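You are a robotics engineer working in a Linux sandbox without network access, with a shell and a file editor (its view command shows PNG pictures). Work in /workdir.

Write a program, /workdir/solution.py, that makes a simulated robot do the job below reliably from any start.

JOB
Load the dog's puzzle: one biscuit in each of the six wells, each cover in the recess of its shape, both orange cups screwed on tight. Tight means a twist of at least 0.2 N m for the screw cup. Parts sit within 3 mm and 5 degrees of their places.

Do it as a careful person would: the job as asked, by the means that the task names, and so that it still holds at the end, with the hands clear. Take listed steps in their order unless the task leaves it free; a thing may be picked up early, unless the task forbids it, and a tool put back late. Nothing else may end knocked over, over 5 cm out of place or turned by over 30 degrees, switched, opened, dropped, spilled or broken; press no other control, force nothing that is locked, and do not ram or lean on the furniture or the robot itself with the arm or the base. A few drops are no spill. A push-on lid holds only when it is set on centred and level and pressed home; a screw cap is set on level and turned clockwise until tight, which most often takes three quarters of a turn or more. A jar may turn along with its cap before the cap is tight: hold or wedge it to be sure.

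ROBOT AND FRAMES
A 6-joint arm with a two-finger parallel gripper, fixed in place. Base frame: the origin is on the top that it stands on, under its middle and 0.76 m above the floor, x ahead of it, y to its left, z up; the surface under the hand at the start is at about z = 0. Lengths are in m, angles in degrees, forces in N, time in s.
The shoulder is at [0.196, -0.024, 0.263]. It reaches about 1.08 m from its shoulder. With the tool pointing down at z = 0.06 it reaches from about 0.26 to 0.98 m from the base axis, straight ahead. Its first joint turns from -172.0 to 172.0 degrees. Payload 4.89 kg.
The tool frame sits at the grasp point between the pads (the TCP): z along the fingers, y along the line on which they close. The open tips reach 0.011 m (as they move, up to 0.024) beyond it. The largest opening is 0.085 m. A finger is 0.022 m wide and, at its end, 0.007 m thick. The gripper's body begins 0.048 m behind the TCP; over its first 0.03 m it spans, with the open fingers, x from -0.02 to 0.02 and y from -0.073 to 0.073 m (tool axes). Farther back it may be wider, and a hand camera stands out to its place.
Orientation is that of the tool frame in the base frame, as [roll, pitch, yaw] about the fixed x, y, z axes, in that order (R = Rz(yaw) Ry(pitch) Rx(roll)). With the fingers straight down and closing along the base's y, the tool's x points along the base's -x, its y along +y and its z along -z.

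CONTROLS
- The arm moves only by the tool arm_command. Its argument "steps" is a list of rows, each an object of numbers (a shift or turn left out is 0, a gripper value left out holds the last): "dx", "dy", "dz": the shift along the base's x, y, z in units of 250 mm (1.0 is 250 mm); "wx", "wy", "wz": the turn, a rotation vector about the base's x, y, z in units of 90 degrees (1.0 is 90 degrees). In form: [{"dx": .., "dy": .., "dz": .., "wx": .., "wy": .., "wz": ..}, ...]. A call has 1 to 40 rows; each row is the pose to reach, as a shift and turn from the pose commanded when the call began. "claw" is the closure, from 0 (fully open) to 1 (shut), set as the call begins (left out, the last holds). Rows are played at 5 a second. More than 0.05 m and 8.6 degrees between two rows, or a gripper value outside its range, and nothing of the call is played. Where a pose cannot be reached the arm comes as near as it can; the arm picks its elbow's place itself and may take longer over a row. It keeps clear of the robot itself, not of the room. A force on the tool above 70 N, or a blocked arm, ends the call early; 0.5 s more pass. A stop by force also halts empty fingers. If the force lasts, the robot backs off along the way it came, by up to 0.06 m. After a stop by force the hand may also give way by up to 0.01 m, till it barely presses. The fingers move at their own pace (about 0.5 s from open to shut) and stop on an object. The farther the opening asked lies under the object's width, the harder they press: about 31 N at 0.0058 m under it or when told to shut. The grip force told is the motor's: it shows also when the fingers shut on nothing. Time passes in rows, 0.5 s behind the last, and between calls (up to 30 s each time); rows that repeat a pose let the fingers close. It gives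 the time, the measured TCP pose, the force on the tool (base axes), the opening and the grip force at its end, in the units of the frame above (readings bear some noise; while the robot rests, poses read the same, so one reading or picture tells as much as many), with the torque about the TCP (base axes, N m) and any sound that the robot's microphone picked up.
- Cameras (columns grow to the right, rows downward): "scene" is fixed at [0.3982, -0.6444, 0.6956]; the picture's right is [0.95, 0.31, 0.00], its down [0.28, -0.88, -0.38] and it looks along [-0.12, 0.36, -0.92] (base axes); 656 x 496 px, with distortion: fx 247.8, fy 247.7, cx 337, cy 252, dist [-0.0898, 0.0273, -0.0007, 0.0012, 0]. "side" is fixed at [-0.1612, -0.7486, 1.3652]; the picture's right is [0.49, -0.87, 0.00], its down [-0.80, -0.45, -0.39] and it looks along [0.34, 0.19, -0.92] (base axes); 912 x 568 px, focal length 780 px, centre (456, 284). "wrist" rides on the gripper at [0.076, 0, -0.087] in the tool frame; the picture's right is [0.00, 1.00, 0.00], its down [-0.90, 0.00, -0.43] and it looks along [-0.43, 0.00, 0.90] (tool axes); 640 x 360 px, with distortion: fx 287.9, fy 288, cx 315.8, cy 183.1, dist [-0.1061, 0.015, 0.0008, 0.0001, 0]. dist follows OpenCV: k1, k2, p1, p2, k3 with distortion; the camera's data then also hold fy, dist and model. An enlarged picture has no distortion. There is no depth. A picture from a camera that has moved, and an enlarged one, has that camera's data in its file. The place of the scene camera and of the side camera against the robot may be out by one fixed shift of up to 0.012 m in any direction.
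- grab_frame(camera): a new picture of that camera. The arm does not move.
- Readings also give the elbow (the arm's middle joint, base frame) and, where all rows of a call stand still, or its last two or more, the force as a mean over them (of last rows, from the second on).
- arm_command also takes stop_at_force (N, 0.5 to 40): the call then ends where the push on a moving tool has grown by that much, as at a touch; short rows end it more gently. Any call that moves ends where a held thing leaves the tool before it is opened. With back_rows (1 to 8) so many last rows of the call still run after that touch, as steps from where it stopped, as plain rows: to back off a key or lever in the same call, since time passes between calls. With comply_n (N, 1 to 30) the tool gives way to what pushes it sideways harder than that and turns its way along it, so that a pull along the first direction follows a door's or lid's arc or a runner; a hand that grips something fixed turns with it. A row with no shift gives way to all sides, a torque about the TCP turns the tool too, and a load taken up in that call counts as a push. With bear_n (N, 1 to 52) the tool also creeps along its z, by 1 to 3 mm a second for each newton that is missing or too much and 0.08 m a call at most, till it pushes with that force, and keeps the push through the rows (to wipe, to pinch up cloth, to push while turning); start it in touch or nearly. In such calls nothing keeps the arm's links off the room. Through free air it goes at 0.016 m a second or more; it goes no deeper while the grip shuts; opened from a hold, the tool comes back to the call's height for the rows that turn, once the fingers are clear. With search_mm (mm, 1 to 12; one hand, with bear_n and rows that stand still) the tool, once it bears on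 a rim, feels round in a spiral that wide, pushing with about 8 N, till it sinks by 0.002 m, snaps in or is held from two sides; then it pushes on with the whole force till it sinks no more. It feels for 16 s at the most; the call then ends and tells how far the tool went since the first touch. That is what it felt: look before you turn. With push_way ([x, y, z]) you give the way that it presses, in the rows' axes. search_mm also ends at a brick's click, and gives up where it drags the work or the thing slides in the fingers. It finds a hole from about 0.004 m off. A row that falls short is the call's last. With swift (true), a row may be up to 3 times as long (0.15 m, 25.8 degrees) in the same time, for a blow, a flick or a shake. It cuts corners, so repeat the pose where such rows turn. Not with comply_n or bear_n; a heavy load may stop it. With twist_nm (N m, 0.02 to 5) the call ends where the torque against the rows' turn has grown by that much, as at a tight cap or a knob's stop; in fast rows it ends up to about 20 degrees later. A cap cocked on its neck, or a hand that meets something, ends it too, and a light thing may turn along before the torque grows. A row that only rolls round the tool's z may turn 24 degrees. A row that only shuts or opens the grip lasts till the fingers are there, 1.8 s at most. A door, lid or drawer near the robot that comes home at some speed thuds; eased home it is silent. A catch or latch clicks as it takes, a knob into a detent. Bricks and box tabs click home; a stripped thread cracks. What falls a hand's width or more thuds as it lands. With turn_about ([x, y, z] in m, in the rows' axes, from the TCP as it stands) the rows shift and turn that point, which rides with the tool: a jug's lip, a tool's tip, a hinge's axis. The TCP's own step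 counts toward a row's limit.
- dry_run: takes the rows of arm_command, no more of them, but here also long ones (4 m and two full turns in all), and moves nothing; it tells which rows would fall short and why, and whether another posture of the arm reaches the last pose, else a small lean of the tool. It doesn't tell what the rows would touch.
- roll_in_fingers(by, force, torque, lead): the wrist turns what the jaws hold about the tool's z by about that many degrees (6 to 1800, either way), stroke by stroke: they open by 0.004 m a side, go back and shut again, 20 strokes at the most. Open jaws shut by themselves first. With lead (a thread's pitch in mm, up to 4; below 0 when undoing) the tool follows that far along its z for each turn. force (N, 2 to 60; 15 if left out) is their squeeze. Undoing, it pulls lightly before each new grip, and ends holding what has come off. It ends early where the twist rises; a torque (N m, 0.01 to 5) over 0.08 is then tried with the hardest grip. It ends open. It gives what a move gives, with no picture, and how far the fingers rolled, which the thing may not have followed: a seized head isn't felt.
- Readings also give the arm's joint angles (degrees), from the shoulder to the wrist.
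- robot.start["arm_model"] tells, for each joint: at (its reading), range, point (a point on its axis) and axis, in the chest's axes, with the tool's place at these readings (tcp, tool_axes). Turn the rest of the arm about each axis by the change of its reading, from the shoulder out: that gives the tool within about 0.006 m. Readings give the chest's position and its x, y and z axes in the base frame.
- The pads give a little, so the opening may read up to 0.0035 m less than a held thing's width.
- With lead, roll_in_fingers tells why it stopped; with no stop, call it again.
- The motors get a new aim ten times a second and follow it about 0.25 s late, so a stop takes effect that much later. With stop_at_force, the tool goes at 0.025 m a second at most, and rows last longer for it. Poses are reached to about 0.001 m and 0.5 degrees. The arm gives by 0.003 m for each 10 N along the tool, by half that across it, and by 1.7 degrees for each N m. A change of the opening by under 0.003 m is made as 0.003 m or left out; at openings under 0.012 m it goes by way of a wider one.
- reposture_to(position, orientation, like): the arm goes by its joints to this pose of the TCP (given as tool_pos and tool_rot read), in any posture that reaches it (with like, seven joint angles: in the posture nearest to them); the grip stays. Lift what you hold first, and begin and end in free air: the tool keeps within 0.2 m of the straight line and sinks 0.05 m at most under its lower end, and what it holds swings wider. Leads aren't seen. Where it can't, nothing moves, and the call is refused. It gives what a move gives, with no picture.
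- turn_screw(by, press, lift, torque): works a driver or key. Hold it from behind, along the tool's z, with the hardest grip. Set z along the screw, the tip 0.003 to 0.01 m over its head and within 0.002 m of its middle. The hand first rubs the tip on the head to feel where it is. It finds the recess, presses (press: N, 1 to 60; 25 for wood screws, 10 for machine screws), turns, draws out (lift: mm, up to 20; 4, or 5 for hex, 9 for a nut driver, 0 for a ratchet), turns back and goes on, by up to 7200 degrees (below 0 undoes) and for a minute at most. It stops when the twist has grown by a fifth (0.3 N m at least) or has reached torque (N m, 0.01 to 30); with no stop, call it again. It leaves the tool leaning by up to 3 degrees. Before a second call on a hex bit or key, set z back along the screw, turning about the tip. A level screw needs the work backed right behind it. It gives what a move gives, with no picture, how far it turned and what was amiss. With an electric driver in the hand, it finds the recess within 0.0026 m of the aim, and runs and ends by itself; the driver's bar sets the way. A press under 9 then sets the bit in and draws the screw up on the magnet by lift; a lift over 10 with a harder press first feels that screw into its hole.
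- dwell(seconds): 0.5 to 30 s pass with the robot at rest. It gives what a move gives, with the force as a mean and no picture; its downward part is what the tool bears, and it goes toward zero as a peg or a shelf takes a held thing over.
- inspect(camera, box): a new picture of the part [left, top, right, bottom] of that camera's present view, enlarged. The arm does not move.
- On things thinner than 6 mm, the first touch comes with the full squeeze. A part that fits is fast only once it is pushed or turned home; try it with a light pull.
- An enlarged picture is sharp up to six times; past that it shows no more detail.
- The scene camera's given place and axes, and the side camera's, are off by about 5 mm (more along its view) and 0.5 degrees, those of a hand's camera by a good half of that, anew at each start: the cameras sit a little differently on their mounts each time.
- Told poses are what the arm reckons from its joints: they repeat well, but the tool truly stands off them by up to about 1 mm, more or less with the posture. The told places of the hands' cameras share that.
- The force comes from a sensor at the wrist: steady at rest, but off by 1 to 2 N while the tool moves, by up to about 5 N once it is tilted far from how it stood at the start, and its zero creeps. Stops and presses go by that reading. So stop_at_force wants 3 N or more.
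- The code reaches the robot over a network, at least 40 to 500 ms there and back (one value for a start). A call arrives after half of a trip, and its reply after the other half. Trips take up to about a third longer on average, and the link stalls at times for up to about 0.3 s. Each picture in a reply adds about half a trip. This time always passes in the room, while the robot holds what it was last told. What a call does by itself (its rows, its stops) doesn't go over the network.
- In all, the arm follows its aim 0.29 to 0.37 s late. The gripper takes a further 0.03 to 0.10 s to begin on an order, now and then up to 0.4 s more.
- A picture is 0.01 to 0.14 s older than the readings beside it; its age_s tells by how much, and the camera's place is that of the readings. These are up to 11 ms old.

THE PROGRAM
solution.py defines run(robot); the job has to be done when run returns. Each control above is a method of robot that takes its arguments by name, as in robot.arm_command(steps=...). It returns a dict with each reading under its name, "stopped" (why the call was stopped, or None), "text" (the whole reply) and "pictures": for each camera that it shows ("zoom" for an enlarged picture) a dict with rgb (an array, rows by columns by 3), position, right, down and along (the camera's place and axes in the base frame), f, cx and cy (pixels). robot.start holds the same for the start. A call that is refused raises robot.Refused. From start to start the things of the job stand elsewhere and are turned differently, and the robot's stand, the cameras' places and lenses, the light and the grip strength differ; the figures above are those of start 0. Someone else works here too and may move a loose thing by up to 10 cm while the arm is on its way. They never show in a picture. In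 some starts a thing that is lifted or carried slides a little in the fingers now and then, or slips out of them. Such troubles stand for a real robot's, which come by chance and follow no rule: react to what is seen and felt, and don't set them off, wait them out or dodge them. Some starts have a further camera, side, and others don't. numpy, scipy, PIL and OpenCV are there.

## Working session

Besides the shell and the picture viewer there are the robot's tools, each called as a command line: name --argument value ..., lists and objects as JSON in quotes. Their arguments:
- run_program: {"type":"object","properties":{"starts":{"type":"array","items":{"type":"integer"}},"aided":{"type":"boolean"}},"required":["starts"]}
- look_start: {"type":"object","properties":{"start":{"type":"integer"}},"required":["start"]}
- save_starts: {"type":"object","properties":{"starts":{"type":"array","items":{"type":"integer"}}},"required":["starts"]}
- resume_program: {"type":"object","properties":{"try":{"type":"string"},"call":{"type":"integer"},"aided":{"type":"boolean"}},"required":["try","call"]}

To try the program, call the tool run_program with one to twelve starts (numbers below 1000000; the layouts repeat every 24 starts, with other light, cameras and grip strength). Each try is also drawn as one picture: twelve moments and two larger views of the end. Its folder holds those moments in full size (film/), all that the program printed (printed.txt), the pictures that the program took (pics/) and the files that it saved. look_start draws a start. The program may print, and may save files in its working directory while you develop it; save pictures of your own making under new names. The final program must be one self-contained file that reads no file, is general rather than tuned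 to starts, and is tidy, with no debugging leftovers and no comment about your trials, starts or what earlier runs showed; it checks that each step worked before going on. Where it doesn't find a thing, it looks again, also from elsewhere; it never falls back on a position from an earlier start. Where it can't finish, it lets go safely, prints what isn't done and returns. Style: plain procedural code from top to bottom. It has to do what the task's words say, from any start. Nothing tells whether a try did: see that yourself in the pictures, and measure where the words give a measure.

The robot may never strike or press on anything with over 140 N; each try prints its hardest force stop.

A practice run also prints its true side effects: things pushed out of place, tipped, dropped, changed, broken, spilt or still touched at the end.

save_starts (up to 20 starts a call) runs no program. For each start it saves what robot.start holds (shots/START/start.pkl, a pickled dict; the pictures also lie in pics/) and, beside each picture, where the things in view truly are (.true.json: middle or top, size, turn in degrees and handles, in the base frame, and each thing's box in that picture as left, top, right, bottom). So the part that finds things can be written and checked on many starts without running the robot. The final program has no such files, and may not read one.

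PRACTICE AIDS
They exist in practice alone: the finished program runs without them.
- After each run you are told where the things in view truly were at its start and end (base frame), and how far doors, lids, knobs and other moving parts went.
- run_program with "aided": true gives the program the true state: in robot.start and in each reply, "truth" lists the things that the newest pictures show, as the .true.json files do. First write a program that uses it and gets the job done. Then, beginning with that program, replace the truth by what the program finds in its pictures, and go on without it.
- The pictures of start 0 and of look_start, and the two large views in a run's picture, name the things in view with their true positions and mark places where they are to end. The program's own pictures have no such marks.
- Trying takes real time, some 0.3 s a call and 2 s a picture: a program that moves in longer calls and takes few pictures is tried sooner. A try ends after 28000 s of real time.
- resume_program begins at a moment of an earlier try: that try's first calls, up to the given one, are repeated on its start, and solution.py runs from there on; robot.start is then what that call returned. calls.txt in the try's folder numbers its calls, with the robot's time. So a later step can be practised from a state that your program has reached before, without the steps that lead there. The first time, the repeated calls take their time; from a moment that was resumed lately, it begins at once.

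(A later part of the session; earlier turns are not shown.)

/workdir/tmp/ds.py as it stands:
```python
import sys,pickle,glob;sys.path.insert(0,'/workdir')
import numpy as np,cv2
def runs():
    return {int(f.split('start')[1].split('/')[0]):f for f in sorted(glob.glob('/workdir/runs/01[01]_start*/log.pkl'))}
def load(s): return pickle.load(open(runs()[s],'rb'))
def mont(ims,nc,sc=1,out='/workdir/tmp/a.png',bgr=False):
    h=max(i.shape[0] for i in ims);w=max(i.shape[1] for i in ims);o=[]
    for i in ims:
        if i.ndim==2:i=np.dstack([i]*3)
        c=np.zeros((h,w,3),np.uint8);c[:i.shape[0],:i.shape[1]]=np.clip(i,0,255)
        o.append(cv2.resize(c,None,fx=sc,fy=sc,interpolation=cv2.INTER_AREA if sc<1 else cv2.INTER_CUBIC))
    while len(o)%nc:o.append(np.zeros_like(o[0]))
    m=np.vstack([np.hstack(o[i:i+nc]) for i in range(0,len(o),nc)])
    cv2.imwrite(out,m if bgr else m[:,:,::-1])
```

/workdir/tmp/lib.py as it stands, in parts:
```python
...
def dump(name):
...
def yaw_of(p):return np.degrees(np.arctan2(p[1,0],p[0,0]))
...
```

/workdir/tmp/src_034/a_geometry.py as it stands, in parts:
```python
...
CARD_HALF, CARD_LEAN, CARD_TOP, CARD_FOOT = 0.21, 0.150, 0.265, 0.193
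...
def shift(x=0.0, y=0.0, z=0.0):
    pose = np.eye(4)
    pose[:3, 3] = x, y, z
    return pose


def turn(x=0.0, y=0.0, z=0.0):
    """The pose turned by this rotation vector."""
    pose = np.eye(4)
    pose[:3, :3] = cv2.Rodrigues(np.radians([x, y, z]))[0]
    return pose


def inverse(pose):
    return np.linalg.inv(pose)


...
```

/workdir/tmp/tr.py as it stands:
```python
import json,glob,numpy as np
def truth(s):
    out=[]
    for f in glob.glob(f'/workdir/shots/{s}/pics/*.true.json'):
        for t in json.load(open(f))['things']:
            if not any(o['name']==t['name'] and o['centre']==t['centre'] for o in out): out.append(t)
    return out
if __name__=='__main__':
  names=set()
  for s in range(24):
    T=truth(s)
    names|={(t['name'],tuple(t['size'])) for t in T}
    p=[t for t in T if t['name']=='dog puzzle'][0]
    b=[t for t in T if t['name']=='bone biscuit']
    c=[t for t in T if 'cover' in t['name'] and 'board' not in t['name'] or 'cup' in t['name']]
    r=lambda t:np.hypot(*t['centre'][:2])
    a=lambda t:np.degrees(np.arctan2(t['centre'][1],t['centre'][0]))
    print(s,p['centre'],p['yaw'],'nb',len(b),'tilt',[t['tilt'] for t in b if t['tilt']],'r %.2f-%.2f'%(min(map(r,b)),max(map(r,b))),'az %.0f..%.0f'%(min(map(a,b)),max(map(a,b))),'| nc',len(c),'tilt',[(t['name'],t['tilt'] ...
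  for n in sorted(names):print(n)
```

View /workdir/tmp/a.png

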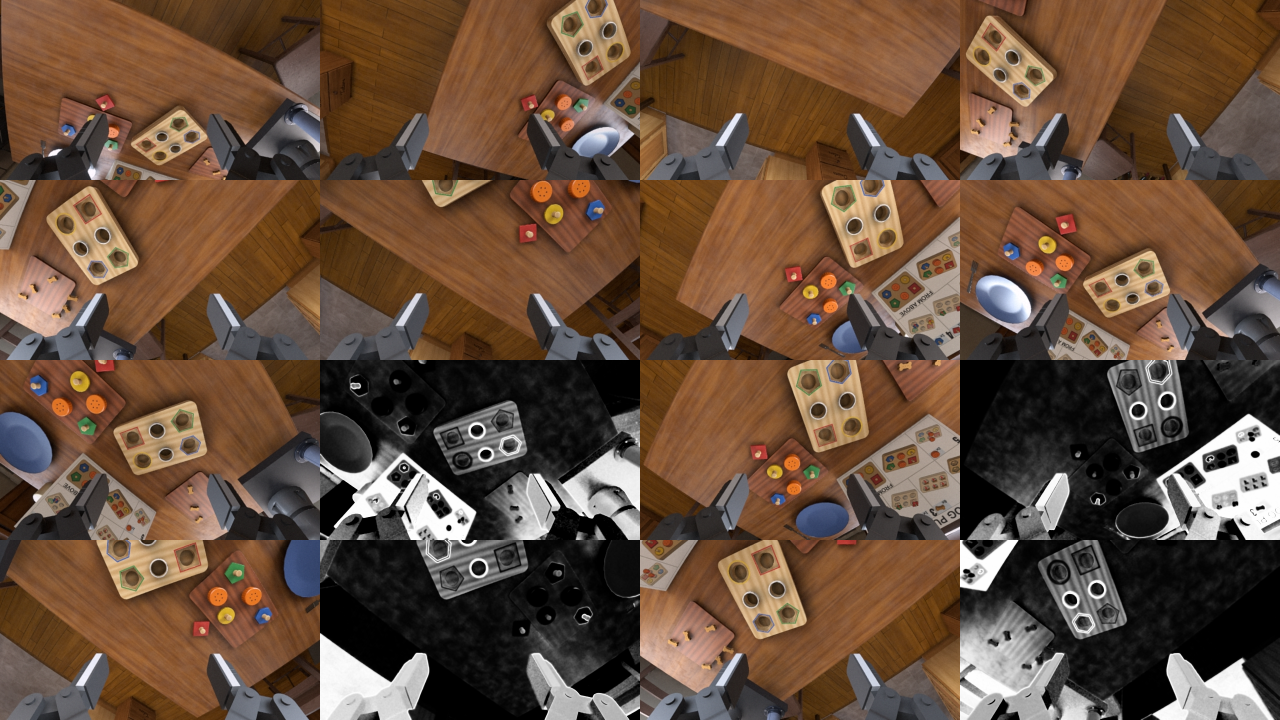

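```bash
cd /workdir/tmp; cat > q10.py <<'E'
from lib import *
import re
from tr import truth
def card_truth(L):
    st=[t for f in glob.glob(f'/workdir/shots/{L}/pics/*.true.json') for t in (lambda j: j if isinstance(j,list) else j.get('things',j))(json.load(open(f))) if t['name']=='leaflet']
    return st[0] if st else None
CT={}
for d in sorted(glob.glob('/workdir/runs/01[89]*')+glob.glob('/workdir/runs/02[059]*')+glob.glob('/workdir/runs/03[46]*')):
    D=pickle.load(open(d+'/dump.pkl','rb')); L=int(d.split('start')[1])%24
    t=next((t for e in D for t in e['truth'] or [] if t['name']=='leaflet'),None)
    if t is not None and L not in CT: CT[L]=shift(*t['centre'][:2])@turn(z=t['yaw'])@shift(0,-CARD_FOOT/2)
pickle.dump(CT,open('ct.pkl','wb'))
rows=[]
for d in sorted(glob.glob('/workdir/runs/01[89]*')+glob.glob('/workdir/runs/02[059]*')+glob.glob('/workdir/runs/03[46]*')):
    D=pickle.load(open(d+'/dump.pkl','rb')); L=int(d.split('start')[1])%24
    n=sum('find_scene' in e['stack'] for e in D)//4
    c=next((e['card'] for e in D[1:] if 'find_scene' not in e['stack']),None)
    sc=re.findall(r'search card.*,([\d.]+)\)',''.join(open(d+'/log.txt').readlines()[:32]))[:n]
    if c is None: err='none'
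    else:
        r=inverse(CT[L])@c; err=f'{r[0,3]*1e3:.0f} {r[1,3]*1e3:.0f} {yaw_of(r):.1f}'
    rows.append((L,os.path.basename(d),n,err,sc))
for r in sorted(rows): print(*r)
E
python q10.py
```

```text
0 018_start96 1 -26 -3 -0.4 ['0.3248']
0 020_start120 3 -1 -1 -0.0 ['0.2699', '0.2595', '0.3509']
0 034_start168 1 -4 1 -0.0 ['0.4484']
0 036_start192 1 -1 -0 -0.2 ['0.3869']
1 018_start97 1 -4 -3 -0.4 ['0.452']
1 020_start121 1 -4 -3 -0.5 ['0.4765']
1 034_start169 2 0 -1 -0.3 ['0.2379', '0.4238']
2 020_start122 2 -18 96 33.8 ['0.09535', '0.2563']
2 025_start146 1 1 -2 0.3 ['0.5696']
2 034_start170 1 5 -0 0.1 ['0.4759']
2 036_start170 1 5 -0 0.1 ['0.4759']
3 020_start123 1 1 -2 0.0 ['0.4346']
3 025_start147 1 2 -3 -0.0 ['0.3962']
3 034_start171 1 -3 -2 -0.7 ['0.3816']
3 036_start171 1 -4 -2 -0.6 ['0.3793']
4 020_start124 1 3 2 0.9 ['0.3998']
4 025_start148 1 6 6 0.6 ['0.2948']
4 034_start172 1 3 2 0.4 ['0.4115']
4 036_start196 1 3 4 0.4 ['0.4092']
5 020_start125 1 -0 -1 -0.2 ['0.4125']
5 025_start149 5 -22 101 34.1 ['0.1699', '0.4402', '0.2938', '0.2727', '0.2517']
5 034_start173 5 -23 101 34.0 ['0.2576', '0.45', '0.3973', '0.2254', '0.261']
5 036_start173 5 none ['0.2588', '0.1542', '0.3937', '0.2292', '0.2063']
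6 018_start102 1 -1 4 0.1 ['0.4021']
6 020_start126 1 2 -2 0.6 ['0.5196']
6 025_start150 2 -143 -3 0.5 ['0.3075', '0.2884']
6 034_start174 1 -4 3 0.2 ['0.2984']
7 018_start103 1 -1 -1 -0.2 ['0.4538']
7 019_start127 1 1 5 -0.5 ['0.2898']
7 025_start151 1 3 3 -0.1 ['0.5258']
7 034_start175 1 -1 -0 -0.1 ['0.4738']
8 018_start104 1 2 4 -0.6 ['0.3218']
8 019_start128 1 -0 -0 -0.3 ['0.39']
8 034_start176 1 0 -3 -0.2 ['0.4332']
9 018_start105 3 -1 -0 0.4 ['0.3893', '0.389', '0.3963']
9 025_start153 1 1 0 0.6 ['0.3964']
9 034_start177 1 -1 3 0.0 ['0.4334']
10 029_start154 1 0 -0 0.4 ['0.4094']
10 036_start178 1 2 4 -0.7 ['0.2684']
11 018_start107 1 2 -1 0.5 ['0.3661']
11 019_start131 1 -6 -1 0.7 ['0.5275']
11 029_start155 1 -1 -4 -0.0 ['0.3809']
12 019_start108 1 -0 -1 0.7 ['0.4145']
12 029_start156 1 -1 -2 0.5 ['0.3967']
13 029_start157 1 -1 2 -0.3 ['0.3849']
14 029_start158 1 4 3 -0.2 ['0.3891']
15 019_start111 1 1 -2 0.0 ['0.3539']
15 029_start159 1 -2 2 0.1 ['0.4176']
16 029_start160 1 0 1 0.1 ['0.3058']
17 019_start113 2 -20 98 34.7 ['0.1155', '0.2558']
17 029_start161 1 1 -0 0.4 ['0.4432']
18 029_start162 2 -4 -5 0.1 ['0.4464', '0.3821']
19 019_start115 1 3 -3 0.2 ['0.5178']
19 020_start139 1 4 1 -0.2 ['0.4878']
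19 029_start163 1 2 -2 0.2 ['0.4282']
20 019_start116 2 -2 -2 0.3 ['0.3955', '0.3878']
20 029_start164 1 1 -2 0.4 ['0.4172']
20 036_start188 1 -0 -1 0.2 ['0.4409']
21 019_start117 1 1 -2 -0.2 ['0.4757']
21 029_start165 1 -3 1 -1.0 ['0.3188']
21 036_start189 1 1 4 -0.8 ['0.4712']
22 019_start118 2 -1 -4 0.0 ['0.3699', '0.3579']
22 034_start166 2 -6 -4 0.4 ['0.4275', '0.4085']
23 018_start119 1 5 3 0.3 ['0.332']
23 034_start167 1 2 4 0.3 ['0.4241']
23 036_start191 1 1 0 0.4 ['0.4271']
```

```bash
cd /workdir; ls; wc -l src/*; cat build.sh; cat src/e_find.py
```

```text
__pycache__
build.sh
pics
runs
shots
solution.py
src
src_013
src_015
src_016
src_018
start0
tmp
  171 src/a_geometry.py
  274 src/b_motion.py
   73 src/c_camera.py
  225 src/d_fit.py
  326 src/e_find.py
  236 src/f_grasp.py
  129 src/g_card.py
  271 src/h_job.py
   91 src/z_debug.py
 1796 total
#!/bin/sh
# ./build.sh [final]
cd /workdir; cat src/[a-y]_*.py > solution.py
[ "$1" = final ] || cat src/z_debug.py >> solution.py
python -m pyflakes solution.py 2>/dev/null; python -m py_compile solution.py
# ---------------------------------------------------------------- finding the parts

# The range of hue angles of each kind, which glare hardly changes, and the log colour of the puzzle's wood.
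HUES = {"square": (-25, 25), "pentagon": (115, 178), "round": (73, 105), "hexagon": (-165, -105),
        "cup": (33, 72), "biscuit": (50, 76)}
WOOD = np.array([0.17, 0.07, -0.16])
TOPS = {"biscuit": BISCUIT_TOP, "cup": CUP_TOP, **dict.fromkeys(COVERS, COVER_TOP)}


def colours_at(view, points):
    return sample(view.image, project(view, points)[None])[0]


def looks_like(kind, pose, view):
    """Whether a part at this pose has the hue of its kind; glare may bleach its top, but then not its wall."""
    ring = circle(1.0, 12)[0] * ((0.014, 0.004) if kind == "biscuit" else 0.021)
    spots = [[*(scale * at), height] for at in ring for scale, height in ((1.0, TOPS[kind]), (1.2, 0.004))]
    red, green, blue = (colours_at(view, apply(pose, spots)) - W.white).T
    tints = np.c_[green - blue, red - green]
    tint = np.median(tints[np.argsort(-np.linalg.norm(tints, axis=1))[:9]], axis=0)
    return HUES[kind][0] < np.degrees(np.arctan2(*tint)) < HUES[kind][1] and np.linalg.norm(tint) > 0.25


def gap_to_puzzle(points):
    return gap_to(placed(W.puzzle, puzzle_solids())[0], points)


def on_puzzle(points):
    return gap_to_puzzle(points * [1, 1, 0]) < 0


def ground_under(point):
    """The height of what a thing at this point would lie on."""
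    if on_puzzle(point):
        return PUZZLE_TOP
    boards = [placed(pose, [prop_solid(name)])[0] for name, pose in W.props.items()]
    return BOARD_TOP if any(gap_to(board, point * [1, 1, 0]) < 0 for board in boards) else 0.0


def screens_for(part=None):
    """What can stand between the camera and a thing."""
    screens = STAND + card_solids()
    for other in W.parts:
        if other is not part and other.score > 0.35:
            screens += placed(W.tool @ W.grip if other is W.held else other.pose, part_solids(other.kind))
    return screens


def likely_spots(kind, view, centre, half):
    """Points near the centre where a patch of the kind's colour stands out, the plainest first."""
    step = 0.002
    span = np.arange(-half, half, step)
    grid = np.dstack([*np.meshgrid(span + centre[0], span + centre[1]), np.zeros((len(span), len(span)))])
    wooden = on_puzzle(grid)
    grid[..., 2] = TOPS[kind] + np.where(wooden, PUZZLE_TOP, 0.8 * BOARD_TOP)
    pixels = project(view, grid)
    size = (0.005 if kind == "biscuit" else 0.016) / step
    colours = sample(view.image, pixels)
    patches = cv2.GaussianBlur(colours, (0, 0), size) - cv2.GaussianBlur(colours, (0, 0), 2.5 * size)
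    # A biscuit is lighter than the table, but against the puzzle's wood it is only more orange.
    relief = np.where(wooden, patches @ TINTS["cup" if kind == "biscuit" else kind], patches @ TINTS[kind])
    peaks = (relief == cv2.dilate(relief, np.ones((17, 17)))) & (relief > 0.04) & in_picture(view, pixels, 8)
    spots = grid[peaks][np.argsort(-relief[peaks])]
    return spots[~hidden(spots, view.camera[:3, 3], view.hand + STAND + card_solids(), 0.002)]


def tilts_of(pose, kind):
    """The pose, and others with the top in the same place but leaning."""
    top, angles = shift(z=TOPS[kind]), (15, 30, 42) if kind == "biscuit" else (8, 16)
    leans = [(0, 0)] + [angle * way for angle in angles for way in circle(1, 8)[0]]
    return np.array([pose @ top @ shift(*offset) @ turn(*lean) @ inverse(top) for lean in leans
                     for offset in product((-0.003, 0, 0.003), repeat=2)])


def sightings(kind, view, centre, half):
    """Level poses where a part of this kind might lie; by the puzzle's edge it may lie on top or below."""
    eye = view.camera[:3, 3]
    for spot in likely_spots(kind, view, centre, half)[:24 if kind == "biscuit" else 5]:
        for ground in {ground_under(spot), PUZZLE_TOP}:
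            place = spot + (eye - spot) * (ground + TOPS[kind] - spot[2]) / (eye - spot)[2]
            if ground == ground_under(spot) or on_puzzle(place):
                yield shift(place[0], place[1], ground)


def parts_in(view, kind, centre, half):
    """The parts of this kind that the view shows near the centre, each with its score."""
    found, screens = [], STAND + card_solids()
    for pose in sightings(kind, view, centre, half):
        # The wells and their painted outlines can pass for parts, so more is asked of a part on the puzzle.
        least = (0.3 if kind == "biscuit" else 0.42) + 0.09 * (pose[2, 3] == PUZZLE_TOP)
        poses = (pose_grid(pose, 0.009, 0.003, range(0, 180, 12)) if kind == "biscuit"
                 else pose_grid(pose, 0.032, 0.004, range(0, 90, 15)))
        pose, score = search(kind, [view], poses, 0.003, 0.0015, screens=screens)
        if score > least / 3:
            pose, score = search(kind, [view], tilts_of(pose, kind), 0.0025, 0.0008, TILTED, screens)
        if score > least and looks_like(kind, pose, view) and gap_to_puzzle(apply(pose, [0, 0, TOPS[kind]])) > 0.005:
            found.append(SimpleNamespace(kind=kind, pose=pose, score=score, well=None, misses=[]))
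    return found


def note_parts(view, centre, half):
    """Brings the list of loose parts up to date with what the view shows near the centre."""
    def apart(a, b):
        return np.linalg.norm(a.pose[:2, 3] - b.pose[:2, 3])

    def in_sight(part):
        spot = apply(part.pose, [[0, 0, TOPS[part.kind]]])
        return (abs(spot[0, :2] - centre[:2]).max() < half - 0.02 and in_picture(view, project(view, spot), 25)[0]
                and not hidden(spot, view.camera[:3, 3], view.hand + STAND + card_solids(), 0.01)[0])

    def same_place(a, b):
        if b.well and a.kind != b.kind:
            return False
        return apart(a, b) < (0.018 if a.kind == b.kind == "biscuit" and not b.well else 0.034)

    wanted = [kind for kind in TOPS if sum(part.kind == kind for part in W.parts if part.well) < COUNTS.get(kind, 1)]
    fresh = [part for kind in wanted for part in parts_in(view, kind, centre, half)]
    known, W.parts = loose(), [part for part in W.parts if part.well or part is W.held]
    for part in sorted(fresh, key=lambda part: -part.score) + [part for part in known if not in_sight(part)]:
        if not any(same_place(part, other) for other in W.parts):
            part.misses = next((old.misses for old in known if old.kind == part.kind and apart(old, part) < 0.01), [])
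            W.parts.append(part)


def loose(kind=None):
    """The loose parts, or those of one kind: first what is in the way on the puzzle, then the surest."""
    parts = [part for part in W.parts if kind in (None, part.kind) and not part.well and part is not W.held]
    return sorted(parts, key=lambda part: 0.2 * len(part.misses) - part.score - 0.4 * on_puzzle(part.pose[:3, 3]))


def note_props(view, centre):
    """Looks for the boards and the plate near the centre of a wide view."""
    screens = screens_for() + placed(W.puzzle, puzzle_solids())
    for names, half, yaws in ((list(BOARD_SIZES), 0.17, range(0, 180, 6)), (["plate"], 0.45, [0])):
        poses = pose_grid(shift(*centre[:2]), half, 0.015, yaws)
        fits = [(*search(name, [view], poses, 0.01, 0.002, screens=screens), name) for name in names]
        pose, score, name = max(fits, key=lambda fit: fit[1])
        if score > max(0.2 if name == "plate" else 0.15, W.prop_scores.get(name, 0)):
            W.props[name], W.prop_scores[name] = refine(name, [view], pose, 0.004, screens=screens)[0], score


def survey(point, span, props=False):
    """Looks down on a point of the table and notes what lies round it."""
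    if not look_at(point, span):
        return False
    view = snap()
    if props:
        note_props(view, point)
    note_parts(view, point, 0.8 * span)
    return True


def lookouts():
    """Points round the puzzle to look for parts at; first those to either side of it, as seen from the card."""
    frame = shift(*W.puzzle[:2, 3])
    frame[:3, :3] = (W.puzzle if W.card is None else W.card)[:3, :3]
    spots = [(0.33, 0), (-0.33, 0), (0, 0), (0.3, -0.2), (-0.3, -0.2), (0.45, 0.1), (-0.45, 0.1), (0, -0.28),
             (0.3, 0.25), (-0.3, 0.25), (0.55, -0.15), (-0.55, -0.15)]
    return [apply(frame, [*spot, 0]) for spot in spots]


def measure_part(part, views):
    """Fits a part's whole pose to close views; tells whether they show it there."""
    kind, screens = part.kind, screens_for(part)
    poses = np.concatenate([tilts_of(levelled(part.pose), kind), [part.pose]])
    pose, score = search(kind, views, poses, 0.0025, 0.0004, FREE, screens)
    pose, share = refine(kind, views, pose, 0.001, FREE, screens)
    # From above a small tilt hardly shows, so a part is taken to lie flat where it can and where that fits as well.
    ground, flat = ground_under(pose[:3, 3]), levelled(pose)
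    flat[2, 3] = ground
    flat, flat_score = search(kind, views, pose_grid(flat, 0.008, 0.002, (-6, 0, 6)), 0.002, 0.0004, FLAT, screens)
    flat, flat_share = refine(kind, views, flat, 0.001, FLAT, screens)
    underside = apply(flat, 1.05 * EDGES[kind][::2, :3])
    if flat_share > share - 0.04 and max(map(ground_under, underside)) <= ground:
        pose, score = flat, max(score, flat_score)
    # The part may have been moved between the views, so the newest one has to show it.
    share = refine(kind, views[-1:], pose, 0.001, FLAT, screens)[1]
    if score < (0.18 if kind == "biscuit" else 0.4) or share < 0.55 or pose[2, 3] < ground - 0.01:
        return False
    part.pose = pose
    return True


# ---------------------------------------------------------------- finding the puzzle and the card

def well_pose(name, height):
    return W.puzzle @ shift(*WELLS[name], height)


def set_puzzle(pose):
    """Notes the puzzle's place; what is already in it has moved with it."""
    for part in W.parts:
        if part.well:
            part.pose = pose @ inverse(W.puzzle) @ part.pose
    W.puzzle = pose


def look_around(swing, reach):
    """Four pictures from high up, the hand turned by a quarter between them."""
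    posture = posture_of(W.tool)
    follow(sweep(posture, np.r_[posture[:2], max(posture[2], 0.33), posture[3:]]))
    views = []
    for spin in np.array([135, 45, -45, -135]) * (1 if posture[5] > 0 else -1):
        follow(sweep(posture_of(W.tool), np.array([swing, np.clip(reach, 0.35, 0.7), 0.40, 0, 0, spin])))
        views.append(snap())
    return views


def spot_puzzle(views, centre, half, calibrate=False):
    """Searches the views for the puzzle; tells whether they show it."""
    poses = pose_grid(shift(*centre[:2]), half, 0.02, range(0, 180, 10))
    rough, _ = search("puzzle sketch", views, poses, 0.012, 0.004)
    screens = STAND + card_solids()
    pose, _ = max((search("puzzle", views, np.array([rough @ turn(z=yaw)]), 0.008, 0.002, screens=screens)
                   for yaw in (0, 180)), key=lambda fit: fit[1])
    pose, share = refine("puzzle", views, pose, 0.006, screens=screens, calibrate=calibrate)
    if share > 0.55:
        set_puzzle(pose)
    return share > 0.55


def paper_view(view):
    """The view with 1 where it shows the colour of paper and 0 where it does not."""
    red, green, blue = np.moveaxis(view.image - W.white, 2, 0)
    paper = np.exp(-((red - green) ** 2 + (green - blue) ** 2) / 0.09) * np.clip((green + 1.4) / 0.6, 0, 1)
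    return SimpleNamespace(**{**vars(view), "image": np.dstack([paper] * 3).astype(np.float32)})


def paper_shares(poses, views):
    """For each pose of the card: how much of it the views show, and in the colour of paper."""
    skin = np.array([[x, share * y, share * z] for x in np.linspace(-0.19, 0.19, 7) for share in (0.15, 0.4, 0.65, 0.9)
                     for y, z in ((CARD_LEAN, CARD_TOP), (CARD_FOOT, 0))])
    points, total, count = skin @ poses[:, :3, :3].transpose(0, 2, 1) + poses[:, None, :3, 3], 0, 0
    for view in views:
        pixels = project(view, points)
        seen = in_picture(view, pixels)
        total, count = total + (sample(view.image, pixels)[..., 0] * seen).sum(axis=1), count + seen.sum(axis=1)
    return total / np.maximum(count, 0.55 * len(skin) * len(views))


def spot_card(views, poses):
    """Searches the views for the card near these poses; tells whether they show it."""
    views = [paper_view(view) for view in views]
    poses = poses[paper_shares(poses, views) > 0.45]
    if not len(poses):
        return False
    pose, score = search("card", views, poses, 0.015, 0.002)
    seen = score > 0.24 and paper_shares(pose[None], views)[0] > 0.55
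    if seen:
        W.card = refine("card", views, pose, 0.004)[0]
    return seen


def note_white(views):
    """Takes the camera's colour cast from the puzzle's bare wood."""
    bare = apply(W.puzzle, [[x, y, PUZZLE_TOP] for x in (-0.044, 0.044) for y in (-0.08, -0.01, 0, 0.01, 0.08)])
    wood = [colours_at(view, bare)[in_picture(view, project(view, bare)) & ~hidden(bare, view.camera[:3, 3], view.hand)]
            for view in views]
    W.white = np.median(np.vstack(wood), axis=0) - WOOD


def find_scene():
    """Finds the puzzle, and the card that faces it, before the arm swings far."""
    swing, reach = posture_of(W.tool)[:2]
    for blind_swing in (20, -40, 70, -100, 0):
        views = look_around(swing, reach)
        if not spot_puzzle(views, W.tool[:3, 3], 0.6, calibrate=True) and W.puzzle is None:
            swing = np.clip(swing + blind_swing, -105, 105)
            continue
        note_white(views)
        poses = pose_grid(W.puzzle, 0.4, 0.025, range(0, 360, 6))
        towards = np.einsum("nij,ni->nj", poses[:, :3, :3], W.puzzle[:3, 3] - poses[:, :3, 3])
        if spot_card(views, poses[(towards[:, 1] < -0.08) & (abs(towards[:, 0]) < 0.28)]):
            return
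        swing, reach = (np.array([swing, reach]) + posture_of(W.puzzle @ POINTING_DOWN)[:2]) / 2
    if W.puzzle is None:
        raise Missing("the puzzle was not found")


def calibrate_camera():
    """Measures how the hand camera sits on its mount, from near and far views of the puzzle."""
    for _ in range(3):
        views, before, facing = [], W.mount_error, unit(W.tool[:3, 0] * [1, 1, 0])
        for span, yaw in ((0.33, 0), (0.16, 0), (0.16, 120), (0.16, 240)):
            if look_at(apply(W.puzzle, [0, 0, PUZZLE_TOP]), span, facing=apply(turn(z=yaw), facing), strictness=0.2):
                views.append(snap())
        pose, _ = refine("puzzle", views, W.puzzle, 0.006, screens=screens_for(), calibrate=True)
        pose, share = refine("puzzle", views, pose, 0.002, screens=screens_for(), calibrate=True)
        if share > 0.85:
            set_puzzle(pose)
            note_white(views)
            return
        W.mount_error = before
        find_puzzle_again()


def find_puzzle_again():
    for slant in ((0, 0, -1), (0.4, 0, -1), (0, 0.4, -1), (-0.3, -0.3, -1)):
        if look_at(W.puzzle[:3, 3], 0.38, slant) and spot_puzzle([snap()], W.puzzle[:3, 3], 0.24):
            return
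    raise Failed("the puzzle was lost from sight")


def check_puzzle():
    """Measures the puzzle anew from close by; tells whether the picture shows it about where it was."""
    view, screens = snap(), screens_for()
    pose, share = refine("puzzle", [view], W.puzzle, 0.005, screens=screens)
    pose, share = refine("puzzle", [view], pose, 0.002, RAISED, screens)
    seen = share > 0.65 and abs(pose[2, 3]) < 0.004
    if seen:
        set_puzzle(pose)
    return seen


def look_into(well):
    """Brings the hand camera straight over a well, following the puzzle if that has moved."""
    for _ in range(3):
        before = W.puzzle
        if look_at(well_pose(well, WELL_FLOOR)[:3, 3], 0.17, strictness=2.0) and check_puzzle():
            if distance(before, W.puzzle) < 0.004:
                return
        else:
            find_puzzle_again()
    raise Failed("the well could not be looked into")
```

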